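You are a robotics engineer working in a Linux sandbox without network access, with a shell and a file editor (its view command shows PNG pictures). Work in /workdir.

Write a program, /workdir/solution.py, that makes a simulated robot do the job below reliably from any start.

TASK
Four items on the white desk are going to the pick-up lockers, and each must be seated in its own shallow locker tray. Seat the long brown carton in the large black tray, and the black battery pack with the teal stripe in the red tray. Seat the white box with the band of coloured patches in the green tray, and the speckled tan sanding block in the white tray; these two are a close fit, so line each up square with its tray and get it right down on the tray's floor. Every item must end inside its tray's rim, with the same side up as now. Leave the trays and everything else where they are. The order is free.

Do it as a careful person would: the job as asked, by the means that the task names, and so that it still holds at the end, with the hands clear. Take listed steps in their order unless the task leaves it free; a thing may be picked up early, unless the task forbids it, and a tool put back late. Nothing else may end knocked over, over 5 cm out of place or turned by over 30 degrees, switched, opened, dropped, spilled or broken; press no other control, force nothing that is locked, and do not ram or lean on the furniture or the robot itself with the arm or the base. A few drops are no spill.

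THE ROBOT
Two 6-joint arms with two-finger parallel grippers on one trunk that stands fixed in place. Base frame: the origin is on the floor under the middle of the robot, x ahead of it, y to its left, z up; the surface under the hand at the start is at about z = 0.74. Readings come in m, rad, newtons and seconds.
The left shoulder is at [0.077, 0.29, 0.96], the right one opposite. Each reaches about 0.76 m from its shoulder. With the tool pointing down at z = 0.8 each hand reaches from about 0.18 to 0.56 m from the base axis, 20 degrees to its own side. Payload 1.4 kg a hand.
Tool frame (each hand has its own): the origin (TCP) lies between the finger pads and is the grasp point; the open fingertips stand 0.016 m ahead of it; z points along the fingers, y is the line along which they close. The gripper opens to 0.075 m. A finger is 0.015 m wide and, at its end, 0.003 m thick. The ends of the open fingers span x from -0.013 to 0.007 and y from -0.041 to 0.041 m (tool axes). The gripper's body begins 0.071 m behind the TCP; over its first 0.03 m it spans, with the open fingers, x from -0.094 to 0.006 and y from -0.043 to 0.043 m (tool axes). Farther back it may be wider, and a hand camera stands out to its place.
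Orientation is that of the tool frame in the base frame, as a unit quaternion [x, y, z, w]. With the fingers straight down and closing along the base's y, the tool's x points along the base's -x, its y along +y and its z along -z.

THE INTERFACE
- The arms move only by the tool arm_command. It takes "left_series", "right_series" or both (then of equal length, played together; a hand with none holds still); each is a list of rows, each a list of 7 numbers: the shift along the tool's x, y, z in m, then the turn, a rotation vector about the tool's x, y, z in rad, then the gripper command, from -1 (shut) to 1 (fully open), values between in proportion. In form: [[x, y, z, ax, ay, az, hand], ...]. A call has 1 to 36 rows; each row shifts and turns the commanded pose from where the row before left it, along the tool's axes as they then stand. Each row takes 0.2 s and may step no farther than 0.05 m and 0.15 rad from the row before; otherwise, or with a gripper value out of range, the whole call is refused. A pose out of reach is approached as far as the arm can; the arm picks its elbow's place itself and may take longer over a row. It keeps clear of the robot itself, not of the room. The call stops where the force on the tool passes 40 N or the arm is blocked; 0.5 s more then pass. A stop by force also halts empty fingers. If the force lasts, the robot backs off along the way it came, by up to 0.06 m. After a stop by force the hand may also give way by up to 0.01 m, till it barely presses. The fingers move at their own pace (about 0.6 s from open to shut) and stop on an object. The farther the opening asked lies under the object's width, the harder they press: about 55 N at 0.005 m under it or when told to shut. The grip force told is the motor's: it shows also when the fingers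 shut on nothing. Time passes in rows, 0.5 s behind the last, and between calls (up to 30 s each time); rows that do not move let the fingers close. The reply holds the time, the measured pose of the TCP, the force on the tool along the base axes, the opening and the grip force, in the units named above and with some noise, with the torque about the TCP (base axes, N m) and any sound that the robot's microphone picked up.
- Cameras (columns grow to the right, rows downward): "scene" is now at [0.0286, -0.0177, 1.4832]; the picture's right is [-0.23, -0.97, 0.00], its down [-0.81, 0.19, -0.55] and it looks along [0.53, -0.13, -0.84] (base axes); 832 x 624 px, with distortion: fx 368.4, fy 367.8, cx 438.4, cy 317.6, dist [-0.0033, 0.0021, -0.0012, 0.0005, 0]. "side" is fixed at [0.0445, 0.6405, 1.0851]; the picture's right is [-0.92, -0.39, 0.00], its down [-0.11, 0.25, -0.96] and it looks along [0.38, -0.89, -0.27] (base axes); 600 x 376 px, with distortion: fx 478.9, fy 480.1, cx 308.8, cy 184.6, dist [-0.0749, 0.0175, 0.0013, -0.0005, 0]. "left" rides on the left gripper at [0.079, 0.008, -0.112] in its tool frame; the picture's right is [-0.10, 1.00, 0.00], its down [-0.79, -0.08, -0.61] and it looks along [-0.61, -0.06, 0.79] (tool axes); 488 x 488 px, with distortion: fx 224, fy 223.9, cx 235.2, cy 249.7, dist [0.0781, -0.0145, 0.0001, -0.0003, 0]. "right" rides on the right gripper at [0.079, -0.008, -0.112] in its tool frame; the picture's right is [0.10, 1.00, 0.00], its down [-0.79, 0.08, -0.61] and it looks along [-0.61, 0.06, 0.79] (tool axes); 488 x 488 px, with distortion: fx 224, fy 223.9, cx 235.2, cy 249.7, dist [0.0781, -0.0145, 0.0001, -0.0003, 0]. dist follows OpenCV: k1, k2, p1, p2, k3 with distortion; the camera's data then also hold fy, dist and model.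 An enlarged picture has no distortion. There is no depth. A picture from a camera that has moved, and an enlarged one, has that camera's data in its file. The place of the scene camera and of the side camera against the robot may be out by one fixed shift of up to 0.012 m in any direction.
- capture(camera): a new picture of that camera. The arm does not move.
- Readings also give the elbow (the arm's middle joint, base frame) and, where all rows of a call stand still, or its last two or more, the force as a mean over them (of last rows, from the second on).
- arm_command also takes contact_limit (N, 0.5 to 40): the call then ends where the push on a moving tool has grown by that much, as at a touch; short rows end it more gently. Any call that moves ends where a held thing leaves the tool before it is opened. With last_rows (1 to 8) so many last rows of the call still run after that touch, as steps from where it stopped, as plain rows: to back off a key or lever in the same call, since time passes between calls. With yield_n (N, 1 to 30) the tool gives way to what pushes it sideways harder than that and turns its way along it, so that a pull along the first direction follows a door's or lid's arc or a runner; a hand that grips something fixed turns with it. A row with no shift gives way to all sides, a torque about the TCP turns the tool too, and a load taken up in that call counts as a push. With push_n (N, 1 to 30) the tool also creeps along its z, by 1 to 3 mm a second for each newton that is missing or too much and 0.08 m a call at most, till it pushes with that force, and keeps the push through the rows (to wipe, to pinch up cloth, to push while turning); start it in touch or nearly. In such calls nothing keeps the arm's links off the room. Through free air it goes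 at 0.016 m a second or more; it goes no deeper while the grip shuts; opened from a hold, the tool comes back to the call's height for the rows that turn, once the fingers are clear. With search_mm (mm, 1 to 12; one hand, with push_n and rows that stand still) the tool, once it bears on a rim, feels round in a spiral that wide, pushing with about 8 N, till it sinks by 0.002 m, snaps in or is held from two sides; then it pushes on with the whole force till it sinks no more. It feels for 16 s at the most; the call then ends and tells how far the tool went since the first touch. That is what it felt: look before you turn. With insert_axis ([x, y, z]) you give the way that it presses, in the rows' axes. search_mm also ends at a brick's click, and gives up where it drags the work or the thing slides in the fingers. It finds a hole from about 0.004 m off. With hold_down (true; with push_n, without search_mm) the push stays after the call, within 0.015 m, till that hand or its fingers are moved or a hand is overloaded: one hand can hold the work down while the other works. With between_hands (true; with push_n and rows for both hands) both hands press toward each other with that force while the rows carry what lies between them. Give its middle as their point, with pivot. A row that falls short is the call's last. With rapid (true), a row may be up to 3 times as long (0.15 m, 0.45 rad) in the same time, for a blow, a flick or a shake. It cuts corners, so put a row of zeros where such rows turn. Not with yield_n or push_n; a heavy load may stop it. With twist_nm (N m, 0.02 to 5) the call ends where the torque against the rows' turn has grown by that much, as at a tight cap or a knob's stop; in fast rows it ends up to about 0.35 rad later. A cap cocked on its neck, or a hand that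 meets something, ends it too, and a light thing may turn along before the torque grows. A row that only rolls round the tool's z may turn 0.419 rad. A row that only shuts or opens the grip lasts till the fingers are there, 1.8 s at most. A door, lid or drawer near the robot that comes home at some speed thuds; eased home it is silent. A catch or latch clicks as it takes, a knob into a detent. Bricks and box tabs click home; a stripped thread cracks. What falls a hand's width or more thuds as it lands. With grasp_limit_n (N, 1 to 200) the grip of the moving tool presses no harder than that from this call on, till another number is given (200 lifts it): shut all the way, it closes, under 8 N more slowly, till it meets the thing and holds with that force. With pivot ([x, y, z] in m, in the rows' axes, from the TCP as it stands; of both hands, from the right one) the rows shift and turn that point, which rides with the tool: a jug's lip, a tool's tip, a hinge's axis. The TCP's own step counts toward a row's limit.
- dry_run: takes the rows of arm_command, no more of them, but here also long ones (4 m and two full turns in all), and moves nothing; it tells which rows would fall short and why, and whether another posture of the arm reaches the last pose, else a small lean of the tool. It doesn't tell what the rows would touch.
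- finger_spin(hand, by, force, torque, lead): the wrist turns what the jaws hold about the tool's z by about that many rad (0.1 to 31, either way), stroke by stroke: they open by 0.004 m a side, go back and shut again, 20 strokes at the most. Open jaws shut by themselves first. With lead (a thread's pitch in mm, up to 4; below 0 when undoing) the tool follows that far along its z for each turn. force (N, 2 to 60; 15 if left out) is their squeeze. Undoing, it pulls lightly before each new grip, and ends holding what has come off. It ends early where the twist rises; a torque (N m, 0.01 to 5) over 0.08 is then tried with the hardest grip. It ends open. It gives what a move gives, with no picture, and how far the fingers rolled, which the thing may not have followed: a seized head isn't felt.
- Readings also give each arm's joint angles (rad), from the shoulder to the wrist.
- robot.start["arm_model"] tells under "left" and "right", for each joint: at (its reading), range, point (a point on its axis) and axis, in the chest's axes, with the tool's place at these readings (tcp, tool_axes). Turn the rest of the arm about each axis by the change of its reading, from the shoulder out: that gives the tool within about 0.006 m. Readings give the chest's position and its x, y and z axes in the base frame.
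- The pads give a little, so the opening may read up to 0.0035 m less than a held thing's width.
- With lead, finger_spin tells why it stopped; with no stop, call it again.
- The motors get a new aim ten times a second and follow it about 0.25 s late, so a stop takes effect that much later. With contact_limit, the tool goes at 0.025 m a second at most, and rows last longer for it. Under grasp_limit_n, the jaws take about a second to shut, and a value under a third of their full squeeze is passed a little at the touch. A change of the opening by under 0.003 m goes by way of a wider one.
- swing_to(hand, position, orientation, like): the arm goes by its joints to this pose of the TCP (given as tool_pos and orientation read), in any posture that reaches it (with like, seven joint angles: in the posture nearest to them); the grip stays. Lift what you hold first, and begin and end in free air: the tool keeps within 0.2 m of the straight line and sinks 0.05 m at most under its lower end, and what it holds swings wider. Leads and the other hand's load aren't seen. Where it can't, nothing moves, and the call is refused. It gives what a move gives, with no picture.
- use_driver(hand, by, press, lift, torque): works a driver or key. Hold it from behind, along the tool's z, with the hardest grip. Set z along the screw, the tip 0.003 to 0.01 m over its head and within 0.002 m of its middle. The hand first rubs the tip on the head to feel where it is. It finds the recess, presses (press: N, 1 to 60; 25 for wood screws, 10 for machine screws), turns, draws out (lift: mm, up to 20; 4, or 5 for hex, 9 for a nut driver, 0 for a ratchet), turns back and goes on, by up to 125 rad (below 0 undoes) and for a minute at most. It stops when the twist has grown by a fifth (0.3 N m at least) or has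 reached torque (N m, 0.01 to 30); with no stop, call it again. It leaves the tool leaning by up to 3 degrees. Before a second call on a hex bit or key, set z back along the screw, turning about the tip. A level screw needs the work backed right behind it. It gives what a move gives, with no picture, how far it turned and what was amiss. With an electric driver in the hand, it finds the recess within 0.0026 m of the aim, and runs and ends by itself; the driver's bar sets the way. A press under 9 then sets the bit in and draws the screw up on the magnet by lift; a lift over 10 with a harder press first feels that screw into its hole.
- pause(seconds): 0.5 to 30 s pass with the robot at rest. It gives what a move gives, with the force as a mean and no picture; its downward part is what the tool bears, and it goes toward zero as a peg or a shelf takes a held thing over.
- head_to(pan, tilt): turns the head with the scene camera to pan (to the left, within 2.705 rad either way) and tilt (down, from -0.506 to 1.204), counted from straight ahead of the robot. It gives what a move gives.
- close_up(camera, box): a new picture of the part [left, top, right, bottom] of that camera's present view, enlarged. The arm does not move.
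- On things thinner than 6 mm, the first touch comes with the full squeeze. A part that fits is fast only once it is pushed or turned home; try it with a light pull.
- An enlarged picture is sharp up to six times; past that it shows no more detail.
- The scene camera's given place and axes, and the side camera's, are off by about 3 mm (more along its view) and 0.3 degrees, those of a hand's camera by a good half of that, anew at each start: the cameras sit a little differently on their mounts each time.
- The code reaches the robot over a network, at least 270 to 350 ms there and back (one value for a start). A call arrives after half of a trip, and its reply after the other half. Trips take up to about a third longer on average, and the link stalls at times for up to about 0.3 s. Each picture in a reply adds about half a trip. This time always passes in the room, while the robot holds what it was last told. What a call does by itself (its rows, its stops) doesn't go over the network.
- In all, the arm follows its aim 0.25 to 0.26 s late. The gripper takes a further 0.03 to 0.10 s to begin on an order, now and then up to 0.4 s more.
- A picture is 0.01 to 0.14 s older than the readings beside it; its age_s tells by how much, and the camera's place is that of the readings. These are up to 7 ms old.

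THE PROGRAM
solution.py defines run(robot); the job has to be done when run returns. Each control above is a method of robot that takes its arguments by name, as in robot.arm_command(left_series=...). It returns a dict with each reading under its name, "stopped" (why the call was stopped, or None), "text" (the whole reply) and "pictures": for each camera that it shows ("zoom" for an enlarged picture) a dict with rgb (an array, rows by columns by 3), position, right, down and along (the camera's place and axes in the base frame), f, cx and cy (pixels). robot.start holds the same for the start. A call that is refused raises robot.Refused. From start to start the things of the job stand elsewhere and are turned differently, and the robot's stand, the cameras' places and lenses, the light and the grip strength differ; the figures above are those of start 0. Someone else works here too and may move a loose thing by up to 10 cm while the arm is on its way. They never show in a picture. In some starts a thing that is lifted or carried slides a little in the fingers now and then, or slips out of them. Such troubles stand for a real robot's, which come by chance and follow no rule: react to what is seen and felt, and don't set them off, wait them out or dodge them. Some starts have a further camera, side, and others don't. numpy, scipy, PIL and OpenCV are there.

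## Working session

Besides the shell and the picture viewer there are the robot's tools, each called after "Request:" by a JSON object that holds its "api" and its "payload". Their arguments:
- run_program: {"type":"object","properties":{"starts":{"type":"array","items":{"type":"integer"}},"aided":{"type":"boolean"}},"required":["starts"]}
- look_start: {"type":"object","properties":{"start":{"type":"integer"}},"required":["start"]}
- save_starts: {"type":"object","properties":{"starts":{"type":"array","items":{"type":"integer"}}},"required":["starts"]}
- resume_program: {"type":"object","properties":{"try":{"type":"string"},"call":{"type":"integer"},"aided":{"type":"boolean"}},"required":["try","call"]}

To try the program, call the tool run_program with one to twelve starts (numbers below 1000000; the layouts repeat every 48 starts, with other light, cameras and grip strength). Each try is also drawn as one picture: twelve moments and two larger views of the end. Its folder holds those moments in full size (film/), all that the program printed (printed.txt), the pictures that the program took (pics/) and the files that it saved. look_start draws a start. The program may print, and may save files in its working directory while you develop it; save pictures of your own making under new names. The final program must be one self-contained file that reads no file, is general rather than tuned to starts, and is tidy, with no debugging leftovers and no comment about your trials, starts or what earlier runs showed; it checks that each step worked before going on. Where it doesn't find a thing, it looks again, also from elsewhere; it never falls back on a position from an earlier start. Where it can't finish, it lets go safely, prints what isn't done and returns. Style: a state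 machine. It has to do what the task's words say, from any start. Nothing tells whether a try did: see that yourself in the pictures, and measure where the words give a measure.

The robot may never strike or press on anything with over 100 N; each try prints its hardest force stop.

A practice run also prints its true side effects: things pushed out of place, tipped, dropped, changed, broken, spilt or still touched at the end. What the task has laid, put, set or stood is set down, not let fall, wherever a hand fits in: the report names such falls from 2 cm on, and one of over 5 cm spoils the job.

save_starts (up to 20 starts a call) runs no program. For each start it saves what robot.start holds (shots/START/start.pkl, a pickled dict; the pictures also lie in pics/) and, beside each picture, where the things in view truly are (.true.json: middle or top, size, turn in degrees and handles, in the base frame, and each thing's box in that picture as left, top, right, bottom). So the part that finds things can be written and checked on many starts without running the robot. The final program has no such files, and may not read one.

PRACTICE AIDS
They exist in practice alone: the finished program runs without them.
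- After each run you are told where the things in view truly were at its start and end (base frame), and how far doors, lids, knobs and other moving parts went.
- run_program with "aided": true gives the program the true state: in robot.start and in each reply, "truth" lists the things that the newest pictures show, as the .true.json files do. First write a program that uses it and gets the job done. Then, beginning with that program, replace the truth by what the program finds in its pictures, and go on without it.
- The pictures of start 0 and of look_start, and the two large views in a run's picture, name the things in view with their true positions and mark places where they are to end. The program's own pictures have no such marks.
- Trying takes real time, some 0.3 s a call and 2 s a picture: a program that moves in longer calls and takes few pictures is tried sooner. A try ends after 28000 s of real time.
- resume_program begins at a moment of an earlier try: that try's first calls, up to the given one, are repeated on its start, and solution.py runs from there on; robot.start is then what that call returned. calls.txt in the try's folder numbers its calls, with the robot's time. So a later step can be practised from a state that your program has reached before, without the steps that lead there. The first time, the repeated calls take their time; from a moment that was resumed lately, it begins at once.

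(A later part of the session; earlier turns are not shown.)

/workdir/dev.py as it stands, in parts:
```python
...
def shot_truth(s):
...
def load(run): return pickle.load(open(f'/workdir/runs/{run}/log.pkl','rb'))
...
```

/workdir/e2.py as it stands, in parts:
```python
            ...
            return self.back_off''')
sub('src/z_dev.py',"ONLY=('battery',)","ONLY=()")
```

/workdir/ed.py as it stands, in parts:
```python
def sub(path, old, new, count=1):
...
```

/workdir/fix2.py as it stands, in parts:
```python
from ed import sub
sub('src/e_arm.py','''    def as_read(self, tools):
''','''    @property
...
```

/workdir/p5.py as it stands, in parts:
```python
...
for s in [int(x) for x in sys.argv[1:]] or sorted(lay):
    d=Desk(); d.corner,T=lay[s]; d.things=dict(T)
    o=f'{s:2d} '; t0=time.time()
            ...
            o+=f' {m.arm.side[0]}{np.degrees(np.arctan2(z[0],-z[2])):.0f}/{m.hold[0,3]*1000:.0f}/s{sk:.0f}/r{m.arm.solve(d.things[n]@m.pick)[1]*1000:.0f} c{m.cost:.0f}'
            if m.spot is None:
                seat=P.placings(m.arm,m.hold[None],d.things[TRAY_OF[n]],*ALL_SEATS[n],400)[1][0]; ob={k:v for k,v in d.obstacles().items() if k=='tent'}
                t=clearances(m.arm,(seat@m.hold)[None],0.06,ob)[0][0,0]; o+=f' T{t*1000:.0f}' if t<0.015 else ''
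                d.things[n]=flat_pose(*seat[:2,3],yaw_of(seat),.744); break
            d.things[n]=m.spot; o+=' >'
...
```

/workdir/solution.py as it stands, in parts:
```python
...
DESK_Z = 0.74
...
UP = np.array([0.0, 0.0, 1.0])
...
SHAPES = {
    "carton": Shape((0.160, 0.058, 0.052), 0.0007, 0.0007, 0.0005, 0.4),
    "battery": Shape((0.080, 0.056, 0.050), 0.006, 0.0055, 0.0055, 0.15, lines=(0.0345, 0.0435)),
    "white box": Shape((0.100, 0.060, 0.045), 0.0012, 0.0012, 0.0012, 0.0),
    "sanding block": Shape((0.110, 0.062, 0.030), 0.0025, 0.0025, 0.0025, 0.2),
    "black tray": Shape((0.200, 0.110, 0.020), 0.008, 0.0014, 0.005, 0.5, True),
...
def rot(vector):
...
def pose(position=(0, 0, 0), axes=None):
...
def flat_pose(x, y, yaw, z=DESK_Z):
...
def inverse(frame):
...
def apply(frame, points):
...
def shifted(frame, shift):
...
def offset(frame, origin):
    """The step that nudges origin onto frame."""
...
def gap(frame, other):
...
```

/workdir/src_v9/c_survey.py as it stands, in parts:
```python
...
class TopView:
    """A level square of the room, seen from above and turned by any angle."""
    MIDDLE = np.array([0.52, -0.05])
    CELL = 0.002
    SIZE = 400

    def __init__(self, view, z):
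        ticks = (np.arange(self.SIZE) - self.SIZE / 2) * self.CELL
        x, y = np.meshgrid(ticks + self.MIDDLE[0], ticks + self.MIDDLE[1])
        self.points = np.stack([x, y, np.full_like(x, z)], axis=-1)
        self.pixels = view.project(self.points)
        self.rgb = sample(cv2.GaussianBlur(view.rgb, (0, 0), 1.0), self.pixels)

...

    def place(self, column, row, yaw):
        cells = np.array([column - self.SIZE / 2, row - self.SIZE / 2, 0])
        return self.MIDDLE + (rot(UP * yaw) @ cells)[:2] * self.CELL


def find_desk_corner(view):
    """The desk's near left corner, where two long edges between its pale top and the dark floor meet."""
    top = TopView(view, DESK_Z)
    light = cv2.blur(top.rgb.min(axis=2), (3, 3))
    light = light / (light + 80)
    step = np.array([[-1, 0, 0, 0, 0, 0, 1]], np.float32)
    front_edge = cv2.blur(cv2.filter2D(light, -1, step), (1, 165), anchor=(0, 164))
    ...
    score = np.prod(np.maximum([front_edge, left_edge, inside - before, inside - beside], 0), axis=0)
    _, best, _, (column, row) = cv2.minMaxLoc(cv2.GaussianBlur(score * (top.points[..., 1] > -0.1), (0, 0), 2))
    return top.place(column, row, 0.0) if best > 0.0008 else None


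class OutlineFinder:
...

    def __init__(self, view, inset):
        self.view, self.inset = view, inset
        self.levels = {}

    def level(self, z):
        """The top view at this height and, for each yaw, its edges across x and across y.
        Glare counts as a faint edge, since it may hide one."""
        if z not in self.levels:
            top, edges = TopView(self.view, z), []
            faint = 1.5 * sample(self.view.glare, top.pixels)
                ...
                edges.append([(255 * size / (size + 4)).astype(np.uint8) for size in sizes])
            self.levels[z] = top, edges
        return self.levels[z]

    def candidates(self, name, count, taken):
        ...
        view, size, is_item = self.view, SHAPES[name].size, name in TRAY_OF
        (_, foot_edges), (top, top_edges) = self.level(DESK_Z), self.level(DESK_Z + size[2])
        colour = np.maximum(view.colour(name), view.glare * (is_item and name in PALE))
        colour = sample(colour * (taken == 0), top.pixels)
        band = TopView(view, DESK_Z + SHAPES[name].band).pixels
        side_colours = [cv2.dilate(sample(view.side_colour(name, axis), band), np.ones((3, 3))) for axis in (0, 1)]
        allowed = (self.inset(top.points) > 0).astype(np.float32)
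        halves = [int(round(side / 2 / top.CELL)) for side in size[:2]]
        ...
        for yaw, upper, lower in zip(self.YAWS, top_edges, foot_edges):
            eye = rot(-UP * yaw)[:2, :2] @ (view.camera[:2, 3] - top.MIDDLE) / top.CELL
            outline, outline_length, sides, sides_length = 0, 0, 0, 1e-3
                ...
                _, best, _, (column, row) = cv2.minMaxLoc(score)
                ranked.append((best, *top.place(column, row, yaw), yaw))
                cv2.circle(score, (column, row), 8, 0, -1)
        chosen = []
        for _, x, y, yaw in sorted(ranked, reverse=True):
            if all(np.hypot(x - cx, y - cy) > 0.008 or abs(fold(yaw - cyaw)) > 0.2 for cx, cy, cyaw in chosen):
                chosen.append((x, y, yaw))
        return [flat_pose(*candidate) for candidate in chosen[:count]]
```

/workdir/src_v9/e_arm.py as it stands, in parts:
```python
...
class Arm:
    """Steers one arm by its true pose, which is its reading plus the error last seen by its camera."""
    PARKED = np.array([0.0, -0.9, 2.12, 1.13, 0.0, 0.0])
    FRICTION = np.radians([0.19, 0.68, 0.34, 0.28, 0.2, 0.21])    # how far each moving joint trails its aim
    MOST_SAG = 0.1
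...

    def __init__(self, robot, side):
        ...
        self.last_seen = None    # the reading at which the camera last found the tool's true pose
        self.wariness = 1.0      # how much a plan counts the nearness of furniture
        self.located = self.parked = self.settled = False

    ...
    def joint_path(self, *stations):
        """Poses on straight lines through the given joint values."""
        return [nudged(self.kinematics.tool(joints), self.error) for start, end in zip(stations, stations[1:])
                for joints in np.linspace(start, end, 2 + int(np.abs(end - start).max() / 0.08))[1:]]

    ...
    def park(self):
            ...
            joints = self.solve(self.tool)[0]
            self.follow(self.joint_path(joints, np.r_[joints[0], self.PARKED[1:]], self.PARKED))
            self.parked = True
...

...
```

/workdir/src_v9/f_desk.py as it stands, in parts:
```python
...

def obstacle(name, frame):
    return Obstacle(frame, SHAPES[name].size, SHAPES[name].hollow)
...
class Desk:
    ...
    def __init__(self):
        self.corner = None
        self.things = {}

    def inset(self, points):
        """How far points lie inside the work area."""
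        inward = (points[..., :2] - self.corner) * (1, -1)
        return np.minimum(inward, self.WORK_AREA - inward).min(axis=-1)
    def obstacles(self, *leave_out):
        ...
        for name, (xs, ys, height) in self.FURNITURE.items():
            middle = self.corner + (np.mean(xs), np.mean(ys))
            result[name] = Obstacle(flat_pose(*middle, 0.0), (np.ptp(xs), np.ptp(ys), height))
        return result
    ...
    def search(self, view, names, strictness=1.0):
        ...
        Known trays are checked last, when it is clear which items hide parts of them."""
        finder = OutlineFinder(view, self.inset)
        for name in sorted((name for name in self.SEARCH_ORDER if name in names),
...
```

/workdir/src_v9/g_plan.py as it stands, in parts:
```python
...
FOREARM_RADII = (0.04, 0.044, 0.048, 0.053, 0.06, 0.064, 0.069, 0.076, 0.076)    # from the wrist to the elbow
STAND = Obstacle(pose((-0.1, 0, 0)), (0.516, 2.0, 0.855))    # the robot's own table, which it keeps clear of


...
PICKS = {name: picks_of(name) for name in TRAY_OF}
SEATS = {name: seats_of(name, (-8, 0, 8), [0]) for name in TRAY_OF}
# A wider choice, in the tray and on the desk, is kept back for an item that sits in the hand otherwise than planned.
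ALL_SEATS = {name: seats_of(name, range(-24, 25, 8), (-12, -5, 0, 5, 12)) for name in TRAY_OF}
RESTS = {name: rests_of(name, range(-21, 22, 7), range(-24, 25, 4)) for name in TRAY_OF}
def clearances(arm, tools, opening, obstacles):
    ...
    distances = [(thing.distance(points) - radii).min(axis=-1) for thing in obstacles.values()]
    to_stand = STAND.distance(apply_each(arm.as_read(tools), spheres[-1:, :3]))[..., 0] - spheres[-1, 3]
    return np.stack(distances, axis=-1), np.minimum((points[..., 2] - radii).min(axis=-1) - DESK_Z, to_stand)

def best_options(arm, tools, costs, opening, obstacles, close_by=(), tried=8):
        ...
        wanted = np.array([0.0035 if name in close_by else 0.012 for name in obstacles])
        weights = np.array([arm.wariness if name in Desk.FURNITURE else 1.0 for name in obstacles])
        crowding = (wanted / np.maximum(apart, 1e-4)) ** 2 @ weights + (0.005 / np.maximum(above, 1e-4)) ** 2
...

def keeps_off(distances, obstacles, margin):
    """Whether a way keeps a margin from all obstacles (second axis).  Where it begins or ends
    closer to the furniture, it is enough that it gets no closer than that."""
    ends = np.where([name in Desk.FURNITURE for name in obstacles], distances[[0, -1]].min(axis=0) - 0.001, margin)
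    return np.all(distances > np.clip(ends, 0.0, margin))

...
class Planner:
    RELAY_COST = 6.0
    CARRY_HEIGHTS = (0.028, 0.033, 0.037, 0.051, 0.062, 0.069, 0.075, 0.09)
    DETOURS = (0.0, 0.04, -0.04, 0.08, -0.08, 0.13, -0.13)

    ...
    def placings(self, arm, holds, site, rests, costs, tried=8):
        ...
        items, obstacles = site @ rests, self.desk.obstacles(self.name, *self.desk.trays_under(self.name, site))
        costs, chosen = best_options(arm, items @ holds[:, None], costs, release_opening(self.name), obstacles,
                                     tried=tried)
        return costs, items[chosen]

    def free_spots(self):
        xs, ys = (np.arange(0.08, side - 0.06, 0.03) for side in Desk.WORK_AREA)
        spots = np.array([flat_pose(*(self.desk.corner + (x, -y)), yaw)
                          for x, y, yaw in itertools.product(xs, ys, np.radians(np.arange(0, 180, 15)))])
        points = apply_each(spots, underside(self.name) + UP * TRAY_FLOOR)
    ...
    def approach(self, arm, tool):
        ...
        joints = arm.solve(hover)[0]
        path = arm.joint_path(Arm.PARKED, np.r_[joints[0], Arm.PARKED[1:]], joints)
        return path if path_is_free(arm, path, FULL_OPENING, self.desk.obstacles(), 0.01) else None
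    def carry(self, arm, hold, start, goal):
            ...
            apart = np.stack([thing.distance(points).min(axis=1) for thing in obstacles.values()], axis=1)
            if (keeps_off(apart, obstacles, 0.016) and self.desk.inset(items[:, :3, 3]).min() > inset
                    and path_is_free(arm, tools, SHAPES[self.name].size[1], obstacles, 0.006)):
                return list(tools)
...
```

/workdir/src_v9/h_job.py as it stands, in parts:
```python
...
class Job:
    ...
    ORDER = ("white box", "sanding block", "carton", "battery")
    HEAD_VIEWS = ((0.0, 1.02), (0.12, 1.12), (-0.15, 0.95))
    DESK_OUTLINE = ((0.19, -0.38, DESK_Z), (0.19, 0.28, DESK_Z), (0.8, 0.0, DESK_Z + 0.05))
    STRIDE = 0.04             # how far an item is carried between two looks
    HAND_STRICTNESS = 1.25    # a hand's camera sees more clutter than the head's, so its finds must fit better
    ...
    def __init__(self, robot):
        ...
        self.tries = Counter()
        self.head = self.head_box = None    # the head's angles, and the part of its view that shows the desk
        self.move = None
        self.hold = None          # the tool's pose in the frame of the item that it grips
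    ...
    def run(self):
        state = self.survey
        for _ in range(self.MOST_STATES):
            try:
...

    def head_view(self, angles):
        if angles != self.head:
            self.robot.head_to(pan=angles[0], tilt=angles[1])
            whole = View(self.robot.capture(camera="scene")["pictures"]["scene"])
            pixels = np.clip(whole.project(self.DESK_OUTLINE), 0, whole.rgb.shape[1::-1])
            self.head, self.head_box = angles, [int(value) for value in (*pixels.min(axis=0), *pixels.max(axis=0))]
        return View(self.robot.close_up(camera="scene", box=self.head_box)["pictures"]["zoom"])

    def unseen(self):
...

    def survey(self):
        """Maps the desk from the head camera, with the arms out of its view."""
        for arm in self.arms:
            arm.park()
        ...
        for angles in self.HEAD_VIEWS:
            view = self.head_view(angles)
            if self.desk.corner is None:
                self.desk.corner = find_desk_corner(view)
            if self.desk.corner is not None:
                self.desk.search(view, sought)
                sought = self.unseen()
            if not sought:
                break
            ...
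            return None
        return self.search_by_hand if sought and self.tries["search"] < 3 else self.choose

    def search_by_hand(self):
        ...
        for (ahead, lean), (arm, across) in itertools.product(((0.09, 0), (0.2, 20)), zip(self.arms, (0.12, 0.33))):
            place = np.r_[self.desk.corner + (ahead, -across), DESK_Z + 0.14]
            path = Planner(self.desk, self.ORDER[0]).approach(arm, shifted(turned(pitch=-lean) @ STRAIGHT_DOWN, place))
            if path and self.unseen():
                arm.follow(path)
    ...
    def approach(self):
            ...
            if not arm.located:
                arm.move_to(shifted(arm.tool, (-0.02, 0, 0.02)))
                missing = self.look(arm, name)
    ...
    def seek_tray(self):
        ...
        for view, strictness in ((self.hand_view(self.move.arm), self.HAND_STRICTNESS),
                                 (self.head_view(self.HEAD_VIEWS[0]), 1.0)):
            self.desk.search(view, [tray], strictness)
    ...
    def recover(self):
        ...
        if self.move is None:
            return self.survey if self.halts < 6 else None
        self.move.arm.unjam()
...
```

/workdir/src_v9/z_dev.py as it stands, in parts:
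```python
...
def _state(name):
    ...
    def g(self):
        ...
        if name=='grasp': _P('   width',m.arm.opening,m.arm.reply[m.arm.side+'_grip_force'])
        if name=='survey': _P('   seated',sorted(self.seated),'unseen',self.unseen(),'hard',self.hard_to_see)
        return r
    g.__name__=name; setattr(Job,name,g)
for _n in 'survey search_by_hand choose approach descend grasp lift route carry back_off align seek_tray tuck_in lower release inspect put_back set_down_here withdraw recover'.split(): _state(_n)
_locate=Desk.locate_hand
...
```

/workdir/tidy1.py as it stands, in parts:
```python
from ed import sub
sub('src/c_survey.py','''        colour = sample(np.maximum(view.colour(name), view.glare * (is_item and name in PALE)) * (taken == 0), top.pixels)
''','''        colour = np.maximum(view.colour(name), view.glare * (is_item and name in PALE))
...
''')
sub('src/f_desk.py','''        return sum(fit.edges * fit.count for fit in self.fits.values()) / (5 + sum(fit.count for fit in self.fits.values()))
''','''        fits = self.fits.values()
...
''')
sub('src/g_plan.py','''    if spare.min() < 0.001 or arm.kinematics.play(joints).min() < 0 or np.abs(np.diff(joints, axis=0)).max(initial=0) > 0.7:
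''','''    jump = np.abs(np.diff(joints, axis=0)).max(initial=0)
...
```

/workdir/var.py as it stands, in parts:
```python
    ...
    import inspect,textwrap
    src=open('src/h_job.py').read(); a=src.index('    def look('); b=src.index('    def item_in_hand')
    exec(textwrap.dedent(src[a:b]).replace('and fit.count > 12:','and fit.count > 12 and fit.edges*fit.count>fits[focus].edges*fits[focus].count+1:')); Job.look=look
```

View /workdir/v/a.png

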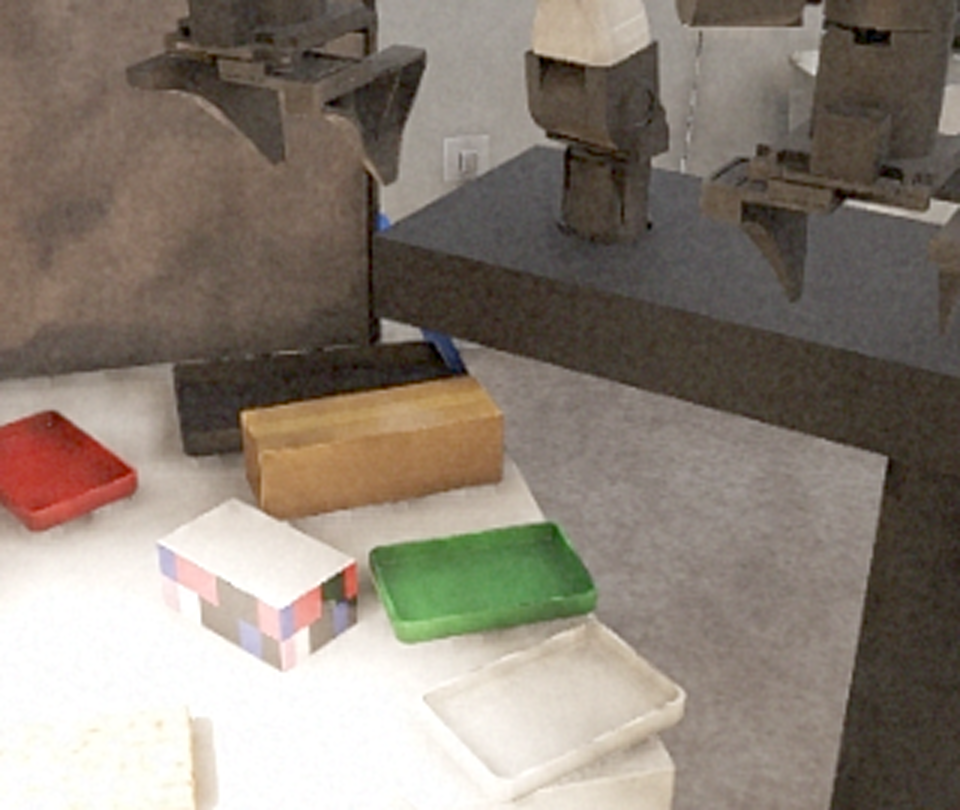

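```bash
cd /workdir && export OMP_NUM_THREADS=1 OPENBLAS_NUM_THREADS=1 && cat > rot1.py <<'E'
from ed import sub
c='src/c_survey.py'
sub(c,'''    """A level square of the room, seen from above and turned by any angle."""
    MIDDLE = np.array([0.52, -0.05])
    CELL = 0.002
    SIZE = 400

    def __init__(self, view, z):
        ticks = (np.arange(self.SIZE) - self.SIZE / 2) * self.CELL
        x, y = np.meshgrid(ticks + self.MIDDLE[0], ticks + self.MIDDLE[1])
        self.points = np.stack([x, y, np.full_like(x, z)], axis=-1)
''','''    """A level square of the room that lies ahead of the robot along a heading, seen from above."""
    CELL = 0.002
    SIZE = 400

    def __init__(self, view, heading, height=0.0):
        self.middle = flat_pose(0, 0, heading) @ pose((0.52, -0.05, 0))
        x, y = np.meshgrid(*2 * [(np.arange(self.SIZE) - self.SIZE / 2) * self.CELL])
        self.points = apply(self.middle, np.stack([x, y, np.full_like(x, height)], axis=-1))
''')
sub(c,'''    def place(self, column, row, yaw):
        cells = np.array([column - self.SIZE / 2, row - self.SIZE / 2, 0])
        return self.MIDDLE + (rot(UP * yaw) @ cells)[:2] * self.CELL


def find_desk_corner(view):
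    """The desk's near left corner, where two long edges between its pale top and the dark floor meet."""
    top = TopView(view, DESK_Z)
''','''    def place(self, column, row, yaw):
        """The pose on the desk that belongs to a cell of the turned image."""
        cells = np.array([column - self.SIZE / 2, row - self.SIZE / 2, 0])
        return self.middle @ pose(axes=rot(UP * yaw)) @ pose(cells * self.CELL)


def desk_corner(view, heading):
    """How clearly the desk's near left corner shows along a heading, and its pose.
    Two long edges between the pale top and the dark floor meet there."""
    top = TopView(view, heading)
''')
sub(c,'''    _, best, _, (column, row) = cv2.minMaxLoc(cv2.GaussianBlur(score * (top.points[..., 1] > -0.1), (0, 0), 2))
    return top.place(column, row, 0.0) if best > 0.0008 else None
''','''    score[:175] = 0
    _, best, _, (column, row) = cv2.minMaxLoc(cv2.GaussianBlur(score, (0, 0), 2))
    return best, top.place(column, row, 0.0)


def desk_heading(view):
    """Which way the desk lies.  The robot mostly stands square or diagonal to it; other angles must fit better."""
    return np.radians(max(range(-60, 61, 3), key=lambda degrees: desk_corner(view, np.radians(degrees))[0]
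                          / (1.6 if degrees % 45 else 1.0)))
''')
sub(c,'''    def __init__(self, view, inset):
        self.view, self.inset = view, inset
''','''    def __init__(self, view, desk):
        self.view, self.desk = view, desk
''')
sub(c,'''    def level(self, z):''','''    def level(self, height):''')
sub(c,'''        if z not in self.levels:
            top, edges = TopView(self.view, z), []''','''        if height not in self.levels:
            top, edges = TopView(self.view, self.desk.heading, height), []''')
sub(c,'''            self.levels[z] = top, edges
        return self.levels[z]''','''            self.levels[height] = top, edges
        return self.levels[height]''')
sub(c,'self.level(DESK_Z), self.level(DESK_Z + size[2])','self.level(0.0), self.level(size[2])')
sub(c,'TopView(view, DESK_Z + SHAPES[name].band).pixels','TopView(view, self.desk.heading, SHAPES[name].band).pixels')
sub(c,'(self.inset(top.points) > 0)','(self.desk.inset(top.points) > 0)')
sub(c,'eye = rot(-UP * yaw)[:2, :2] @ (view.camera[:2, 3] - top.MIDDLE) / top.CELL','eye = apply(inverse(top.middle), view.camera[:3, 3]) @ rot(UP * yaw) / top.CELL')
sub(c,'ranked.append((best, *top.place(column, row, yaw), yaw))','ranked.append((best, top.place(column, row, yaw)))')
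sub(c,'''        for _, x, y, yaw in sorted(ranked, reverse=True):
            if all(np.hypot(x - cx, y - cy) > 0.008 or abs(fold(yaw - cyaw)) > 0.2 for cx, cy, cyaw in chosen):
                chosen.append((x, y, yaw))
        return [flat_pose(*candidate) for candidate in chosen[:count]]''','''        for _, frame in sorted(ranked, key=lambda entry: -entry[0]):
            gaps = (gap(frame, other) for other in chosen)
            if len(chosen) < count and all(shift > 0.008 or abs(fold(turn)) > 0.2 for shift, turn in gaps):
                chosen.append(frame)
        return chosen''')
d='src/f_desk.py'
sub(d,'''        self.corner = None
        self.things = {}
''','''        self.heading = 0.0    # the angle by which the desk is turned against the robot
        self.corner = None    # the pose of its near left corner
        self.things = {}
''')
sub(d,'inward = (points[..., :2] - self.corner) * (1, -1)','inward = apply(inverse(self.corner), points)[..., :2] * (1, -1)')
sub(d,'''            middle = self.corner + (np.mean(xs), np.mean(ys))
            result[name] = Obstacle(flat_pose(*middle, 0.0), (np.ptp(xs), np.ptp(ys), height))''','''            result[name] = Obstacle(self.corner @ pose((np.mean(xs), np.mean(ys), 0)), (np.ptp(xs), np.ptp(ys), height))''')
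sub(d,'OutlineFinder(view, self.inset)','OutlineFinder(view, self)')
g='src/g_plan.py'
sub(g,'''np.array([flat_pose(*(self.desk.corner + (x, -y)), yaw)
                          for x, y, yaw in itertools.product(xs, ys, np.radians(np.arange(0, 180, 15)))])''','''np.array([self.desk.corner @ shifted(turned(yaw=yaw), (x, -y, 0))
                          for x, y, yaw in itertools.product(xs, ys, range(0, 180, 15))])''')
sub(g,"arm.joint_path(Arm.PARKED, np.r_[joints[0], Arm.PARKED[1:]], joints)","arm.joint_path(arm.rest, Arm.FOLDED, np.r_[joints[0], Arm.FOLDED[1:]], joints)")
a='src/e_arm.py'
sub(a,'''    PARKED = np.array([0.0, -0.9, 2.12, 1.13, 0.0, 0.0])
''','''    FOLDED = np.array([0.0, -0.9, 2.12, 1.13, 0.0, 0.0])
    RAISED = np.array([0.0, -0.9, 2.12, -0.5, 0.0, 0.0])
''')
sub(a,'''        self.wariness = 1.0      # how much''','''        self.rest = self.FOLDED  # the joint values at which it is parked
        self.wariness = 1.0      # how much''')
sub(a,"self.joint_path(joints, np.r_[joints[0], self.PARKED[1:]], self.PARKED)","self.joint_path(joints, np.r_[joints[0], self.FOLDED[1:]], self.FOLDED, self.rest)")
sub(a,'''for start, end in zip(stations, stations[1:])
                for joints in''','''for start, end in zip(stations, stations[1:])
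                if start is not end for joints in''')
j='src/h_job.py'
sub(j,'''    HEAD_VIEWS = ((0.0, 1.02), (0.12, 1.12), (-0.15, 0.95))
    DESK_OUTLINE = ((0.19, -0.38, DESK_Z), (0.19, 0.28, DESK_Z), (0.8, 0.0, DESK_Z + 0.05))
''','''    HEAD_VIEWS = ((0.0, 1.02), (0.12, 1.12), (-0.15, 0.95))    # pan from the desk's heading, and tilt
    DESK_OUTLINE = ((0.19, -0.38, 0.0), (0.19, 0.28, 0.0), (0.8, 0.0, 0.05))    # along that heading
    LEAST_CORNER = 0.0008
''')
sub(j,'''        self.head = self.head_box = None    # the head's angles, and the part of its view that shows the desk
''','''        self.head = self.wide = None    # the head's angles, and its whole view at them
''')
sub(j,"        state = self.survey\n","        state = self.find_desk\n")
sub(j,'''    def head_view(self, angles):
        if angles != self.head:
            self.robot.head_to(pan=angles[0], tilt=angles[1])
            whole = View(self.robot.capture(camera="scene")["pictures"]["scene"])
            pixels = np.clip(whole.project(self.DESK_OUTLINE), 0, whole.rgb.shape[1::-1])
            self.head, self.head_box = angles, [int(value) for value in (*pixels.min(axis=0), *pixels.max(axis=0))]
        return View(self.robot.close_up(camera="scene", box=self.head_box)["pictures"]["zoom"])
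''','''    def wide_view(self, pan, tilt):
        if (pan, tilt) != self.head:
            self.robot.head_to(pan=float(pan), tilt=tilt)
            self.head, self.wide = (pan, tilt), View(self.robot.capture(camera="scene")["pictures"]["scene"])
        return self.wide

    def head_view(self, pan, tilt):
        """The part of the head camera's view that shows the desk, enlarged."""
        wide = self.wide_view(self.desk.heading + pan, tilt)
        outline = apply(flat_pose(0, 0, self.desk.heading), self.DESK_OUTLINE)
        pixels = np.clip(wide.project(outline), 0, wide.rgb.shape[1::-1])
        box = [int(value) for value in (*pixels.min(axis=0), *pixels.max(axis=0))]
        return View(self.robot.close_up(camera="scene", box=box)["pictures"]["zoom"])
''')
sub(j,'''    def survey(self):
        """Maps the desk from the head camera, with the arms out of its view."""
''','''    def find_desk(self):
        """Finds the desk's heading in a wide view, and its corner in an enlarged one.  Where the desk
        lies to one side, the hand on that side is parked higher so as not to hide it."""
        desk = self.desk
        for arm in self.arms:
            arm.park()
        for (pan, tilt), aside in zip(self.HEAD_VIEWS, (0.0, -0.5, 0.5)):
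            desk.heading = desk_heading(self.wide_view(aside, tilt))
            clearness, desk.corner = desk_corner(self.head_view(pan, tilt), desk.heading)
            if clearness > self.LEAST_CORNER:
                break
        for arm in self.arms:
            if (arm.kinematics.base[1] * desk.heading > 0
                    and path_is_free(arm, arm.joint_path(Arm.FOLDED, Arm.RAISED), FULL_OPENING, desk.obstacles(), 0.03)):
                arm.rest, arm.parked = Arm.RAISED, False
        return self.survey

    def survey(self):
        """Maps the desk from the head camera, with the arms out of its view."""
''')
sub(j,'''            view = self.head_view(angles)
            if self.desk.corner is None:
                self.desk.corner = find_desk_corner(view)
            if self.desk.corner is not None:
                self.desk.search(view, sought)
                sought = self.unseen()
''','''            self.desk.search(self.head_view(*angles), sought)
            sought = self.unseen()
''')
sub(j,'''        if self.desk.corner is None:
            return None
        return self.search_by_hand''','''        return self.search_by_hand''')
sub(j,'''            place = np.r_[self.desk.corner + (ahead, -across), DESK_Z + 0.14]
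            path = Planner(self.desk, self.ORDER[0]).approach(arm, shifted(turned(pitch=-lean) @ STRAIGHT_DOWN, place))
''','''            tool = self.desk.corner @ shifted(turned(pitch=-lean) @ STRAIGHT_DOWN, (ahead, -across, 0.14))
            path = Planner(self.desk, self.ORDER[0]).approach(arm, tool)
''')
sub(j,"arm.move_to(shifted(arm.tool, (-0.02, 0, 0.02)))","arm.move_to(shifted(arm.tool, self.desk.corner[:3, :3] @ (-0.02, 0, 0.02)))")
sub(j,"self.head_view(self.HEAD_VIEWS[0])","self.head_view(*self.HEAD_VIEWS[0])")
sub(j,"return self.survey if self.halts < 6 else None","return self.find_desk if self.halts < 6 else None")
z='src/z_dev.py'
sub(z,"'survey search_by_hand","'find_desk survey search_by_hand")
sub(z,"        if name=='survey': _P(","        if name=='find_desk': _P('   heading',np.degrees(self.desk.heading),(inverse(flat_pose(0,0,self.desk.heading))@self.desk.corner)[:2,3]*1000)\n        if name=='survey': _P(")
sub('p5.py',"d=Desk(); d.corner,T=lay[s]; d.things=dict(T)","d=Desk(); c,T=lay[s]; d.things=dict(T); d.corner=c if c.ndim==2 else flat_pose(*c,0.0); d.heading=yaw_of(d.corner)")
E
python rot1.py && python - <<'E'
from dev import *
lay=pickle.load(open('layouts.pkl','rb'))
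lay[43]=(flat_pose(0,0,-np.pi/4)@pose((.342,.251,0)),shot_truth(43)); pickle.dump(lay,open('layouts.pkl','wb'))
for n,f in lay[43][1].items(): l=inverse(lay[43][0])@f; print(n,l[:2,3],np.degrees(yaw_of(l)).round())
E
python p5.py 43 0 5; grep -n "STAND\|self clearance\|clear of" *.py | grep -v "final_\|solution.py" | head
```

```text
carton [ 0.1063 -0.3019] 6.0
white box [ 0.1961 -0.1725] 127.0
sanding block [ 0.2965 -0.041 ] -2.0
battery [ 0.3877 -0.227 ] 87.0
green tray [ 0.0667 -0.1661] -178.0
white tray [ 0.0589 -0.0495] -160.0
black tray [ 0.1275 -0.4108] 0.0
red tray [ 0.3199 -0.3542] -61.0
43 box: r5/0/s0/r152 c2 | ock: r30/0/s0/r49 c3 | ton: r5/0/s0/r281 c2 | ery: r25/0/s0/r44 c3 |  5s
 0 box: r20/0/s0/r68 c3 | ock: l15/0/s0/r67 c3 | ton: r10/0/s0/r144 c3 | ery: r50/-15/s0/r27 c5 |  6s
 5 box: l45/-9/s0/r41 c5 | ock: l40/-10/s0/r37 c5 | ton: r15/0/s0/r157 c2 | ery: r60/-23/s10/r12 c15 |  6s
```

```bash
cd /workdir && cat src/[a-y]_*.py > solution.py && cat >> solution.py <<'E'

def run(robot):
    job=Job(robot); arm=job.arms[1]
    arm.move_to(shifted(turned(yaw=-30)@STRAIGHT_DOWN,(0.30,-0.40,0.90)))
    cam=np.array([0.088,0,-0.123])
    def probe(label,first,way,step=0.002):
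        poses=[arm.command,shifted(first,UP*0.03),first]+[shifted(first,np.array(way)*step*k) for k in range(1,33)]
        rows=[[*offset(inverse(a)@b,pose()).tolist(),1.0] for a,b in zip(poses,poses[1:])]
        r=robot.dry_run(right_series=rows)
        print(label,'camera first',apply(first,cam).round(4),r['text'][:330].replace('\n',' '))
    for lean,yaw in((0,-45),(15,-45),(0,0)):
        A=turned(yaw=yaw)@turned(pitch=-lean)@STRAIGHT_DOWN
        def at(p): return shifted(A,np.array(p)-A[:3,:3]@cam)
        probe(f'down {lean} {yaw}',at((0.135,-0.37,0.93)),(0,0,-1))
        probe(f'back {lean} {yaw}',at((0.225,-0.37,0.84)),(-1,0,0))
        probe(f'diag {lean} {yaw}',at((0.207,-0.37,0.92)),(-.707,0,-.707))
E
```

```text
(no output)
```

Request:
{"api": "run_program", "payload": {"starts": [43], "aided": true}}

```text
start 43: the program ran to its end; ended at 8 s after 12 calls; force stops 0; side effects: none; picture: runs/029_start43/film.png
truly, at the start (base frame, m): small carton middle [0.281, -0.353, 0.766], turned -39.0 degrees; scrap tray top [0.219, -0.445, 0.744], turned -45.0 degrees; box of colour swatches middle [0.436, -0.325, 0.762], turned 82.0 degrees; pass tray top [0.349, -0.229, 0.744], turned 137.0 degrees; sanding block middle [0.6, -0.303, 0.755], turned -47.0 degrees; bearing tray top [0.426, -0.141, 0.744], turned 155.0 degrees; battery pack middle [0.533, -0.499, 0.765], turned -48.0 degrees; reject tray top [0.395, -0.541, 0.744], turned -106.0 degrees; pass tray middle [0.349, -0.229, 0.748], turned 137.0 degrees; bearing tray middle [0.426, -0.141, 0.748], turned 155.0 degrees; scrap tray middle [0.219, -0.445, 0.75], turned -45.0 degrees; reject tray middle [0.395, -0.541, 0.748], turned -106.0 degrees; printed feather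 ornament middle [0.632, -0.099, 0.804], turned -75.0 degrees
truly, at the end (base frame, m): small carton middle [0.281, -0.353, 0.766], turned -39.0 degrees; scrap tray top [0.219, -0.445, 0.744], turned -45.0 degrees; box of colour swatches middle [0.436, -0.325, 0.762], turned 82.0 degrees; pass tray top [0.349, -0.229, 0.744], turned 137.0 degrees; sanding block middle [0.6, -0.303, 0.755], turned -47.0 degrees; bearing tray top [0.426, -0.141, 0.744], turned 155.0 degrees; battery pack middle [0.533, -0.499, 0.765], turned -48.0 degrees; reject tray top [0.395, -0.541, 0.744], turned -106.0 degrees; scrap tray middle [0.219, -0.445, 0.75], turned -45.0 degrees; pass tray middle [0.349, -0.229, 0.748], turned 137.0 degrees; reject tray middle [0.395, -0.541, 0.748], turned -106.0 degrees; bearing tray middle [0.426, -0.141, 0.748], turned 155.0 degrees; printed feather ornament middle [0.632, -0.099, 0.804], turned -75.0 degrees
down 0 -45 camera first [ 0.135 -0.37   0.93 ] right hand would fall short: row 31, 32, 33, 34 (row 31: the arm would meet the robot's body; short by 0.005 m and 0.0 rad; no clear posture reaches the last pose from here; it does with the tool turned by [0.0, 0.262, 0.0] rad about the base axes)
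back 0 -45 camera first [ 0.225 -0.37   0.84 ] right hand would fall short: row 23, 24, 25, 26, 27, 28, 29, 30, 31, 32, 33, 34 (row 23: the arm would meet the robot's body; short by 0.003 m and 0.0 rad; no clear posture reaches the last pose from here; it does with the tool turned by [0.0, 0.262, 0.0] rad about the base axes)
diag 0 -45 camera first [ 0.207 -0.37   0.92 ] every row is in reach
down 15 -45 camera first [ 0.135 -0.37   0.93 ] right hand would fall short: row 31, 32, 33, 34 (row 31: the arm would meet the robot's body; short by 0.004 m and 0.0 rad; no clear posture reaches the last pose from here; it does with the tool turned by [0.0, 0.262, -0.052] rad about the base axes)
back 15 -45 camera first [ 0.225 -0.37   0.84 ] right hand would fall short: row 23, 24, 25, 26, 27, 28, 29, 30, 31, 32, 33, 34 (row 23: the arm would meet the robot's body; short by 0.004 m and 0.0 rad; no clear posture reaches the last pose from here; it does with the tool turned by [0.0, 0.262, -0.052] rad about the base axes)
diag 15 -45 camera first [ 0.207 -0.37   0.92 ] every row is in reach
down 0 0 camera first [ 0.135 -0.37   0.93 ] right hand would fall short: row 31, 32, 33, 34 (row 31: the arm would meet the robot's body; short by 0.004 m and 0.0 rad; no clear posture reaches the last pose from here; it does with the tool turned by [-0.192, 0.192, 0.0] rad about the base axes)
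back 0 0 camera first [ 0.225 -0.37   0.84 ] right hand would fall short: row 27, 28, 29, 30, 31, 32, 33, 34 (row 27: the arm would meet the robot's body; short by 0.003 m and 0.0 rad; no clear posture reaches the last pose from here; it does with the tool turned by [-0.192, 0.192, 0.0] rad about the base axes)
diag 0 0 camera first [ 0.207 -0.37   0.92 ] every row is in reach
```

```bash
cd /workdir && export OMP_NUM_THREADS=1 OPENBLAS_NUM_THREADS=1 && cat > rot2.py <<'E'
from ed import sub
d='src/f_desk.py'; g='src/g_plan.py'; j='src/h_job.py'
sub(g,'''STAND = Obstacle(pose((-0.1, 0, 0)), (0.516, 2.0, 0.855))    # the robot's own table, which it keeps clear of
''','''STAND_MARGIN = 0.008    # by its readings, the robot keeps the hand's camera this far from its own table
''')
sub(d,'''def obstacle(name, frame):''','''STAND = Obstacle(pose((0.028, 0, 0)), (0.244, 0.88, 0.85))    # the robot's own table, which may overhang the desk


def obstacle(name, frame):''')
sub(d,'''            result[name] = Obstacle(self.corner @ pose((np.mean(xs), np.mean(ys), 0)), (np.ptp(xs), np.ptp(ys), height))
        return result''','''            middle = self.corner @ pose((np.mean(xs), np.mean(ys), 0))
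            result[name] = Obstacle(middle, (np.ptp(xs), np.ptp(ys), height))
        return {**result, "stand": STAND}''')
sub(g,'''    to_stand = STAND.distance(apply_each(arm.as_read(tools), spheres[-1:, :3]))[..., 0] - spheres[-1, 3]
''','''    to_stand = STAND.distance(apply_each(arm.as_read(tools), spheres[-1:, :3]))[..., 0] - spheres[-1, 3] - STAND_MARGIN
''')
sub(g,"[arm.wariness if name in Desk.FURNITURE else 1.0 for name in obstacles]","[1.0 if name in SHAPES else arm.wariness for name in obstacles]")
sub(g,'''def keeps_off(distances, obstacles, margin):
    """Whether a way keeps a margin from all obstacles (second axis).  Where it begins or ends
    closer to the furniture, it is enough that it gets no closer than that."""
    ends = np.where([name in Desk.FURNITURE for name in obstacles], distances[[0, -1]].min(axis=0) - 0.001, margin)
    return np.all(distances > np.clip(ends, 0.0, margin))''','''def keeps_off(distances, obstacles, margin, least=0.0):
    """Whether a way keeps a margin from all obstacles (second axis).  Where it begins or ends closer
    to the furniture, it is enough that it gets no closer than that, nor than the least distance."""
    ends = np.where([name in SHAPES for name in obstacles], margin, distances[[0, -1]].min(axis=0) - 0.001)
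    return np.all(distances > np.clip(ends, least, margin))''')
sub(g,'''            if (keeps_off(apart, obstacles, 0.016) and self.desk.inset(items[:, :3, 3]).min() > inset
''','''            if (keeps_off(apart, obstacles, 0.016, -self.MAP_ERROR) and self.desk.inset(items[:, :3, 3]).min() > inset
''')
sub(g,'''    RELAY_COST = 6.0
''','''    RELAY_COST = 6.0
    MAP_ERROR = 0.012    # how far the whole map may be shifted against the robot
''')
sub(g,'''        costs, chosen = best_options(arm, items @ holds[:, None], costs, release_opening(self.name), obstacles,
                                     tried=tried)
''','''        to_stand = STAND.distance(apply_each(items, underside(self.name))).min(axis=1)
        costs, chosen = best_options(arm, items @ holds[:, None], costs + 800 * np.maximum(2 * self.MAP_ERROR - to_stand, 0),
                                     release_opening(self.name), obstacles, tried=tried)
''')
sub(g,'''        costs, chosen = best_options(arm, items @ holds[:, None], costs + 800 * np.maximum(2 * self.MAP_ERROR - to_stand, 0),
                                     release_opening(self.name), obstacles, tried=tried)
''','''        costs = costs + 800 * np.maximum(2 * self.MAP_ERROR - to_stand, 0)
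        costs, chosen = best_options(arm, items @ holds[:, None], costs, release_opening(self.name), obstacles,
                                     tried=tried)
''')
sub(g,"seats_of(name, (-8, 0, 8), [0])","seats_of(name, (-8, 0, 8), (-18, 0, 18))")
sub(g,"(-12, -5, 0, 5, 12))","(-18, -12, -5, 0, 5, 12, 18))")
sub(j,'''            if clearness > self.LEAST_CORNER:
                break
        for arm in self.arms:
            if (arm.kinematics.base[1] * desk.heading > 0
                    and path_is_free(arm, arm.joint_path(Arm.FOLDED, Arm.RAISED), FULL_OPENING, desk.obstacles(), 0.03)):
''','''            if clearness > self.LEAST_CORNER:
                break
        else:
            return None
        for arm in self.arms:
            path = arm.joint_path(Arm.FOLDED, Arm.RAISED)
            if arm.kinematics.base[1] * desk.heading > 0 and path_is_free(arm, path, FULL_OPENING, desk.obstacles(), 0.03):
''')
sub(j,'''            path = arm.joint_path(Arm.FOLDED, Arm.RAISED)
            if arm.kinematics.base[1] * desk.heading > 0 and path_is_free(arm, path, FULL_OPENING, desk.obstacles(), 0.03):
''','''            hides, path = arm.kinematics.base[1] * desk.heading > 0, arm.joint_path(Arm.FOLDED, Arm.RAISED)
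            if hides and path_is_free(arm, path, FULL_OPENING, desk.obstacles(), 0.03):
''')
E
python rot2.py && sed -i 's/^            if m.spot is None:$/            if m.spot is None:/; s/d.things\[n\]=flat_pose(\*seat\[:2,3\]/o+=f" @{((inverse(d.things[TRAY_OF[n]])@seat)[:2,3]*1000).round()}"; d.things[n]=flat_pose(*seat[:2,3]/' p5.py && python p5.py 43 0 5 && ./build.sh && awk 'length>120' src/[a-y]*.py
```

```text
43 box: r5/0/s0/r152 c2 @[0. 0.] | ock: r30/0/s0/r49 c3 @[0. 0.] | ton: r0/0/s0/r262 c19 @[ 9. 12.] | ery: r25/0/s0/r44 c3 @[0. 0.] |  5s
 0 box: r15/-9/s0/r59 c3 @[0. 0.] | ock: l15/0/s0/r67 c3 @[0. 0.] | ton: r10/0/s0/r144 c3 @[ 0. -5.] | ery: r50/-15/s0/r27 c5 @[0. 0.] |  6s
 5 box: l45/-9/s0/r41 c5 @[0. 0.] | ock: l40/-10/s0/r37 c5 @[0. 0.] | ton: r15/0/s0/r157 c2 @[0. 0.] | ery: r60/-23/s10/r12 c15 @[ 0. -5.] |  6s
1976 solution.py
                if start is not end for joints in np.linspace(start, end, 2 + int(np.abs(end - start).max() / 0.08))[1:]]
```

```bash
cd /workdir && python - <<'E'
from ed import sub
sub('src/e_arm.py','''        return [nudged(self.kinematics.tool(joints), self.error) for start, end in zip(stations, stations[1:])
                if start is not end for joints in np.linspace(start, end, 2 + int(np.abs(end - start).max() / 0.08))[1:]]''','''        legs = [np.linspace(start, end, 2 + int(np.abs(end - start).max() / 0.08))[1:]
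                for start, end in zip(stations, stations[1:]) if start is not end]
        return [nudged(self.kinematics.tool(joints), self.error) for joints in np.vstack(legs)]''')
E
./build.sh; awk 'length>120' src/[a-y]*.py
```

```text
1977 solution.py
```

Request:
{"api": "run_program", "payload": {"starts": [43,91], "aided": true}}

```text
start 43: the program ran to its end; ended at 1114 s after 545 calls; force stops 1, the hardest at 40 N; side effects: none; picture: runs/030_start43/film.png
truly, at the start (base frame, m): small carton middle [0.281, -0.353, 0.766], turned -39.0 degrees; scrap tray top [0.219, -0.445, 0.744], turned -45.0 degrees; box of colour swatches middle [0.436, -0.325, 0.762], turned 82.0 degrees; pass tray top [0.349, -0.229, 0.744], turned 137.0 degrees; sanding block middle [0.6, -0.303, 0.755], turned -47.0 degrees; bearing tray top [0.426, -0.141, 0.744], turned 155.0 degrees; battery pack middle [0.533, -0.499, 0.765], turned -48.0 degrees; reject tray top [0.395, -0.541, 0.744], turned -106.0 degrees; pass tray middle [0.349, -0.229, 0.748], turned 137.0 degrees; bearing tray middle [0.426, -0.141, 0.748], turned 155.0 degrees; scrap tray middle [0.219, -0.445, 0.75], turned -45.0 degrees; reject tray middle [0.395, -0.541, 0.748], turned -106.0 degrees; printed feather ornament middle [0.632, -0.099, 0.804], turned -75.0 degrees
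truly, at the end (base frame, m): small carton middle [0.24, -0.447, 0.77], turned -49.0 degrees; box of colour swatches middle [0.348, -0.227, 0.766], turned -43.0 degrees; pass tray top [0.348, -0.228, 0.744], turned 137.0 degrees; sanding block middle [0.43, -0.141, 0.759], turned -25.0 degrees; bearing tray top [0.429, -0.142, 0.744], turned 155.0 degrees; battery pack middle [0.533, -0.499, 0.765], turned -48.0 degrees; reject tray top [0.395, -0.541, 0.744], turned -106.0 degrees; left tent left zip middle [0.066, -0.502, 1.413], slid to 0.0 (shut 0.0, open 0.637)
truly, parts that move: computer tower power button slides from 0 (shut) to 3 (open) mm: -0 at the start, -0 to -0 on the way, -0 at the end; table lamp switch turns from -19 (shut) to 19 (open) degrees: 19 at the start, 19 to 19 on the way, 19 at the end; left tent hem turns from 0 (shut) to 88 (open) degrees: 0 at the start, 0 to 0 on the way, 0 at the end; left tent left zip slides from 0 (shut) to 637 (open) mm: 0 at the start, 0 to 0 on the way, 0 at the end
Not done: the carton is not seated in the black tray.
Not done: the battery is not seated in the red tray.

start 91: the program ran to its end; ended at 937 s after 442 calls; force stops 1, the hardest at 40 N; side effects: none; picture: runs/030_start91/film.png
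truly, at the start (base frame, m): small carton middle [0.281, -0.353, 0.766], turned -39.0 degrees; scrap tray top [0.219, -0.445, 0.744], turned -45.0 degrees; box of colour swatches middle [0.436, -0.325, 0.762], turned 82.0 degrees; pass tray top [0.349, -0.229, 0.744], turned 137.0 degrees; sanding block middle [0.6, -0.303, 0.755], turned -47.0 degrees; bearing tray top [0.426, -0.141, 0.744], turned 155.0 degrees; battery pack middle [0.533, -0.499, 0.765], turned -48.0 degrees; reject tray top [0.395, -0.541, 0.744], turned -106.0 degrees; scrap tray middle [0.219, -0.445, 0.75], turned -45.0 degrees; bearing tray middle [0.426, -0.141, 0.748], turned 155.0 degrees; reject tray middle [0.395, -0.541, 0.748], turned -106.0 degrees; pass tray middle [0.349, -0.229, 0.748], turned 137.0 degrees; printed feather ornament middle [0.632, -0.099, 0.804], turned -75.0 degrees; filament spool middle [0.559, -0.753, 1.043], turned 140.0 degrees
truly, at the end (base frame, m): small carton middle [0.237, -0.44, 0.77], turned -50.0 degrees; box of colour swatches middle [0.351, -0.23, 0.766], turned -43.0 degrees; pass tray top [0.349, -0.229, 0.744], turned 137.0 degrees; sanding block middle [0.43, -0.143, 0.759], turned -25.0 degrees; bearing tray top [0.43, -0.142, 0.744], turned 155.0 degrees; battery pack middle [0.533, -0.499, 0.765], turned -48.0 degrees; reject tray top [0.395, -0.541, 0.744], turned -106.0 degrees; left tent left zip middle [0.066, -0.502, 1.413], slid to 0.0 (shut 0.0, open 0.637)
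truly, parts that move: table lamp switch turns from -19 (shut) to 19 (open) degrees: 19 at the start, 19 to 19 on the way, 19 at the end; computer tower power button slides from 0 (shut) to 3 (open) mm: -0 at the start, -0 to -0 on the way, -0 at the end; left tent hem turns from 0 (shut) to 88 (open) degrees: 0 at the start, 0 to 0 on the way, 0 at the end; left tent left zip slides from 0 (shut) to 637 (open) mm: 0 at the start, 0 to 0 on the way, 0 at the end
Not done: the carton is not seated in the black tray.
Not done: the battery is not seated in the red tray.
```

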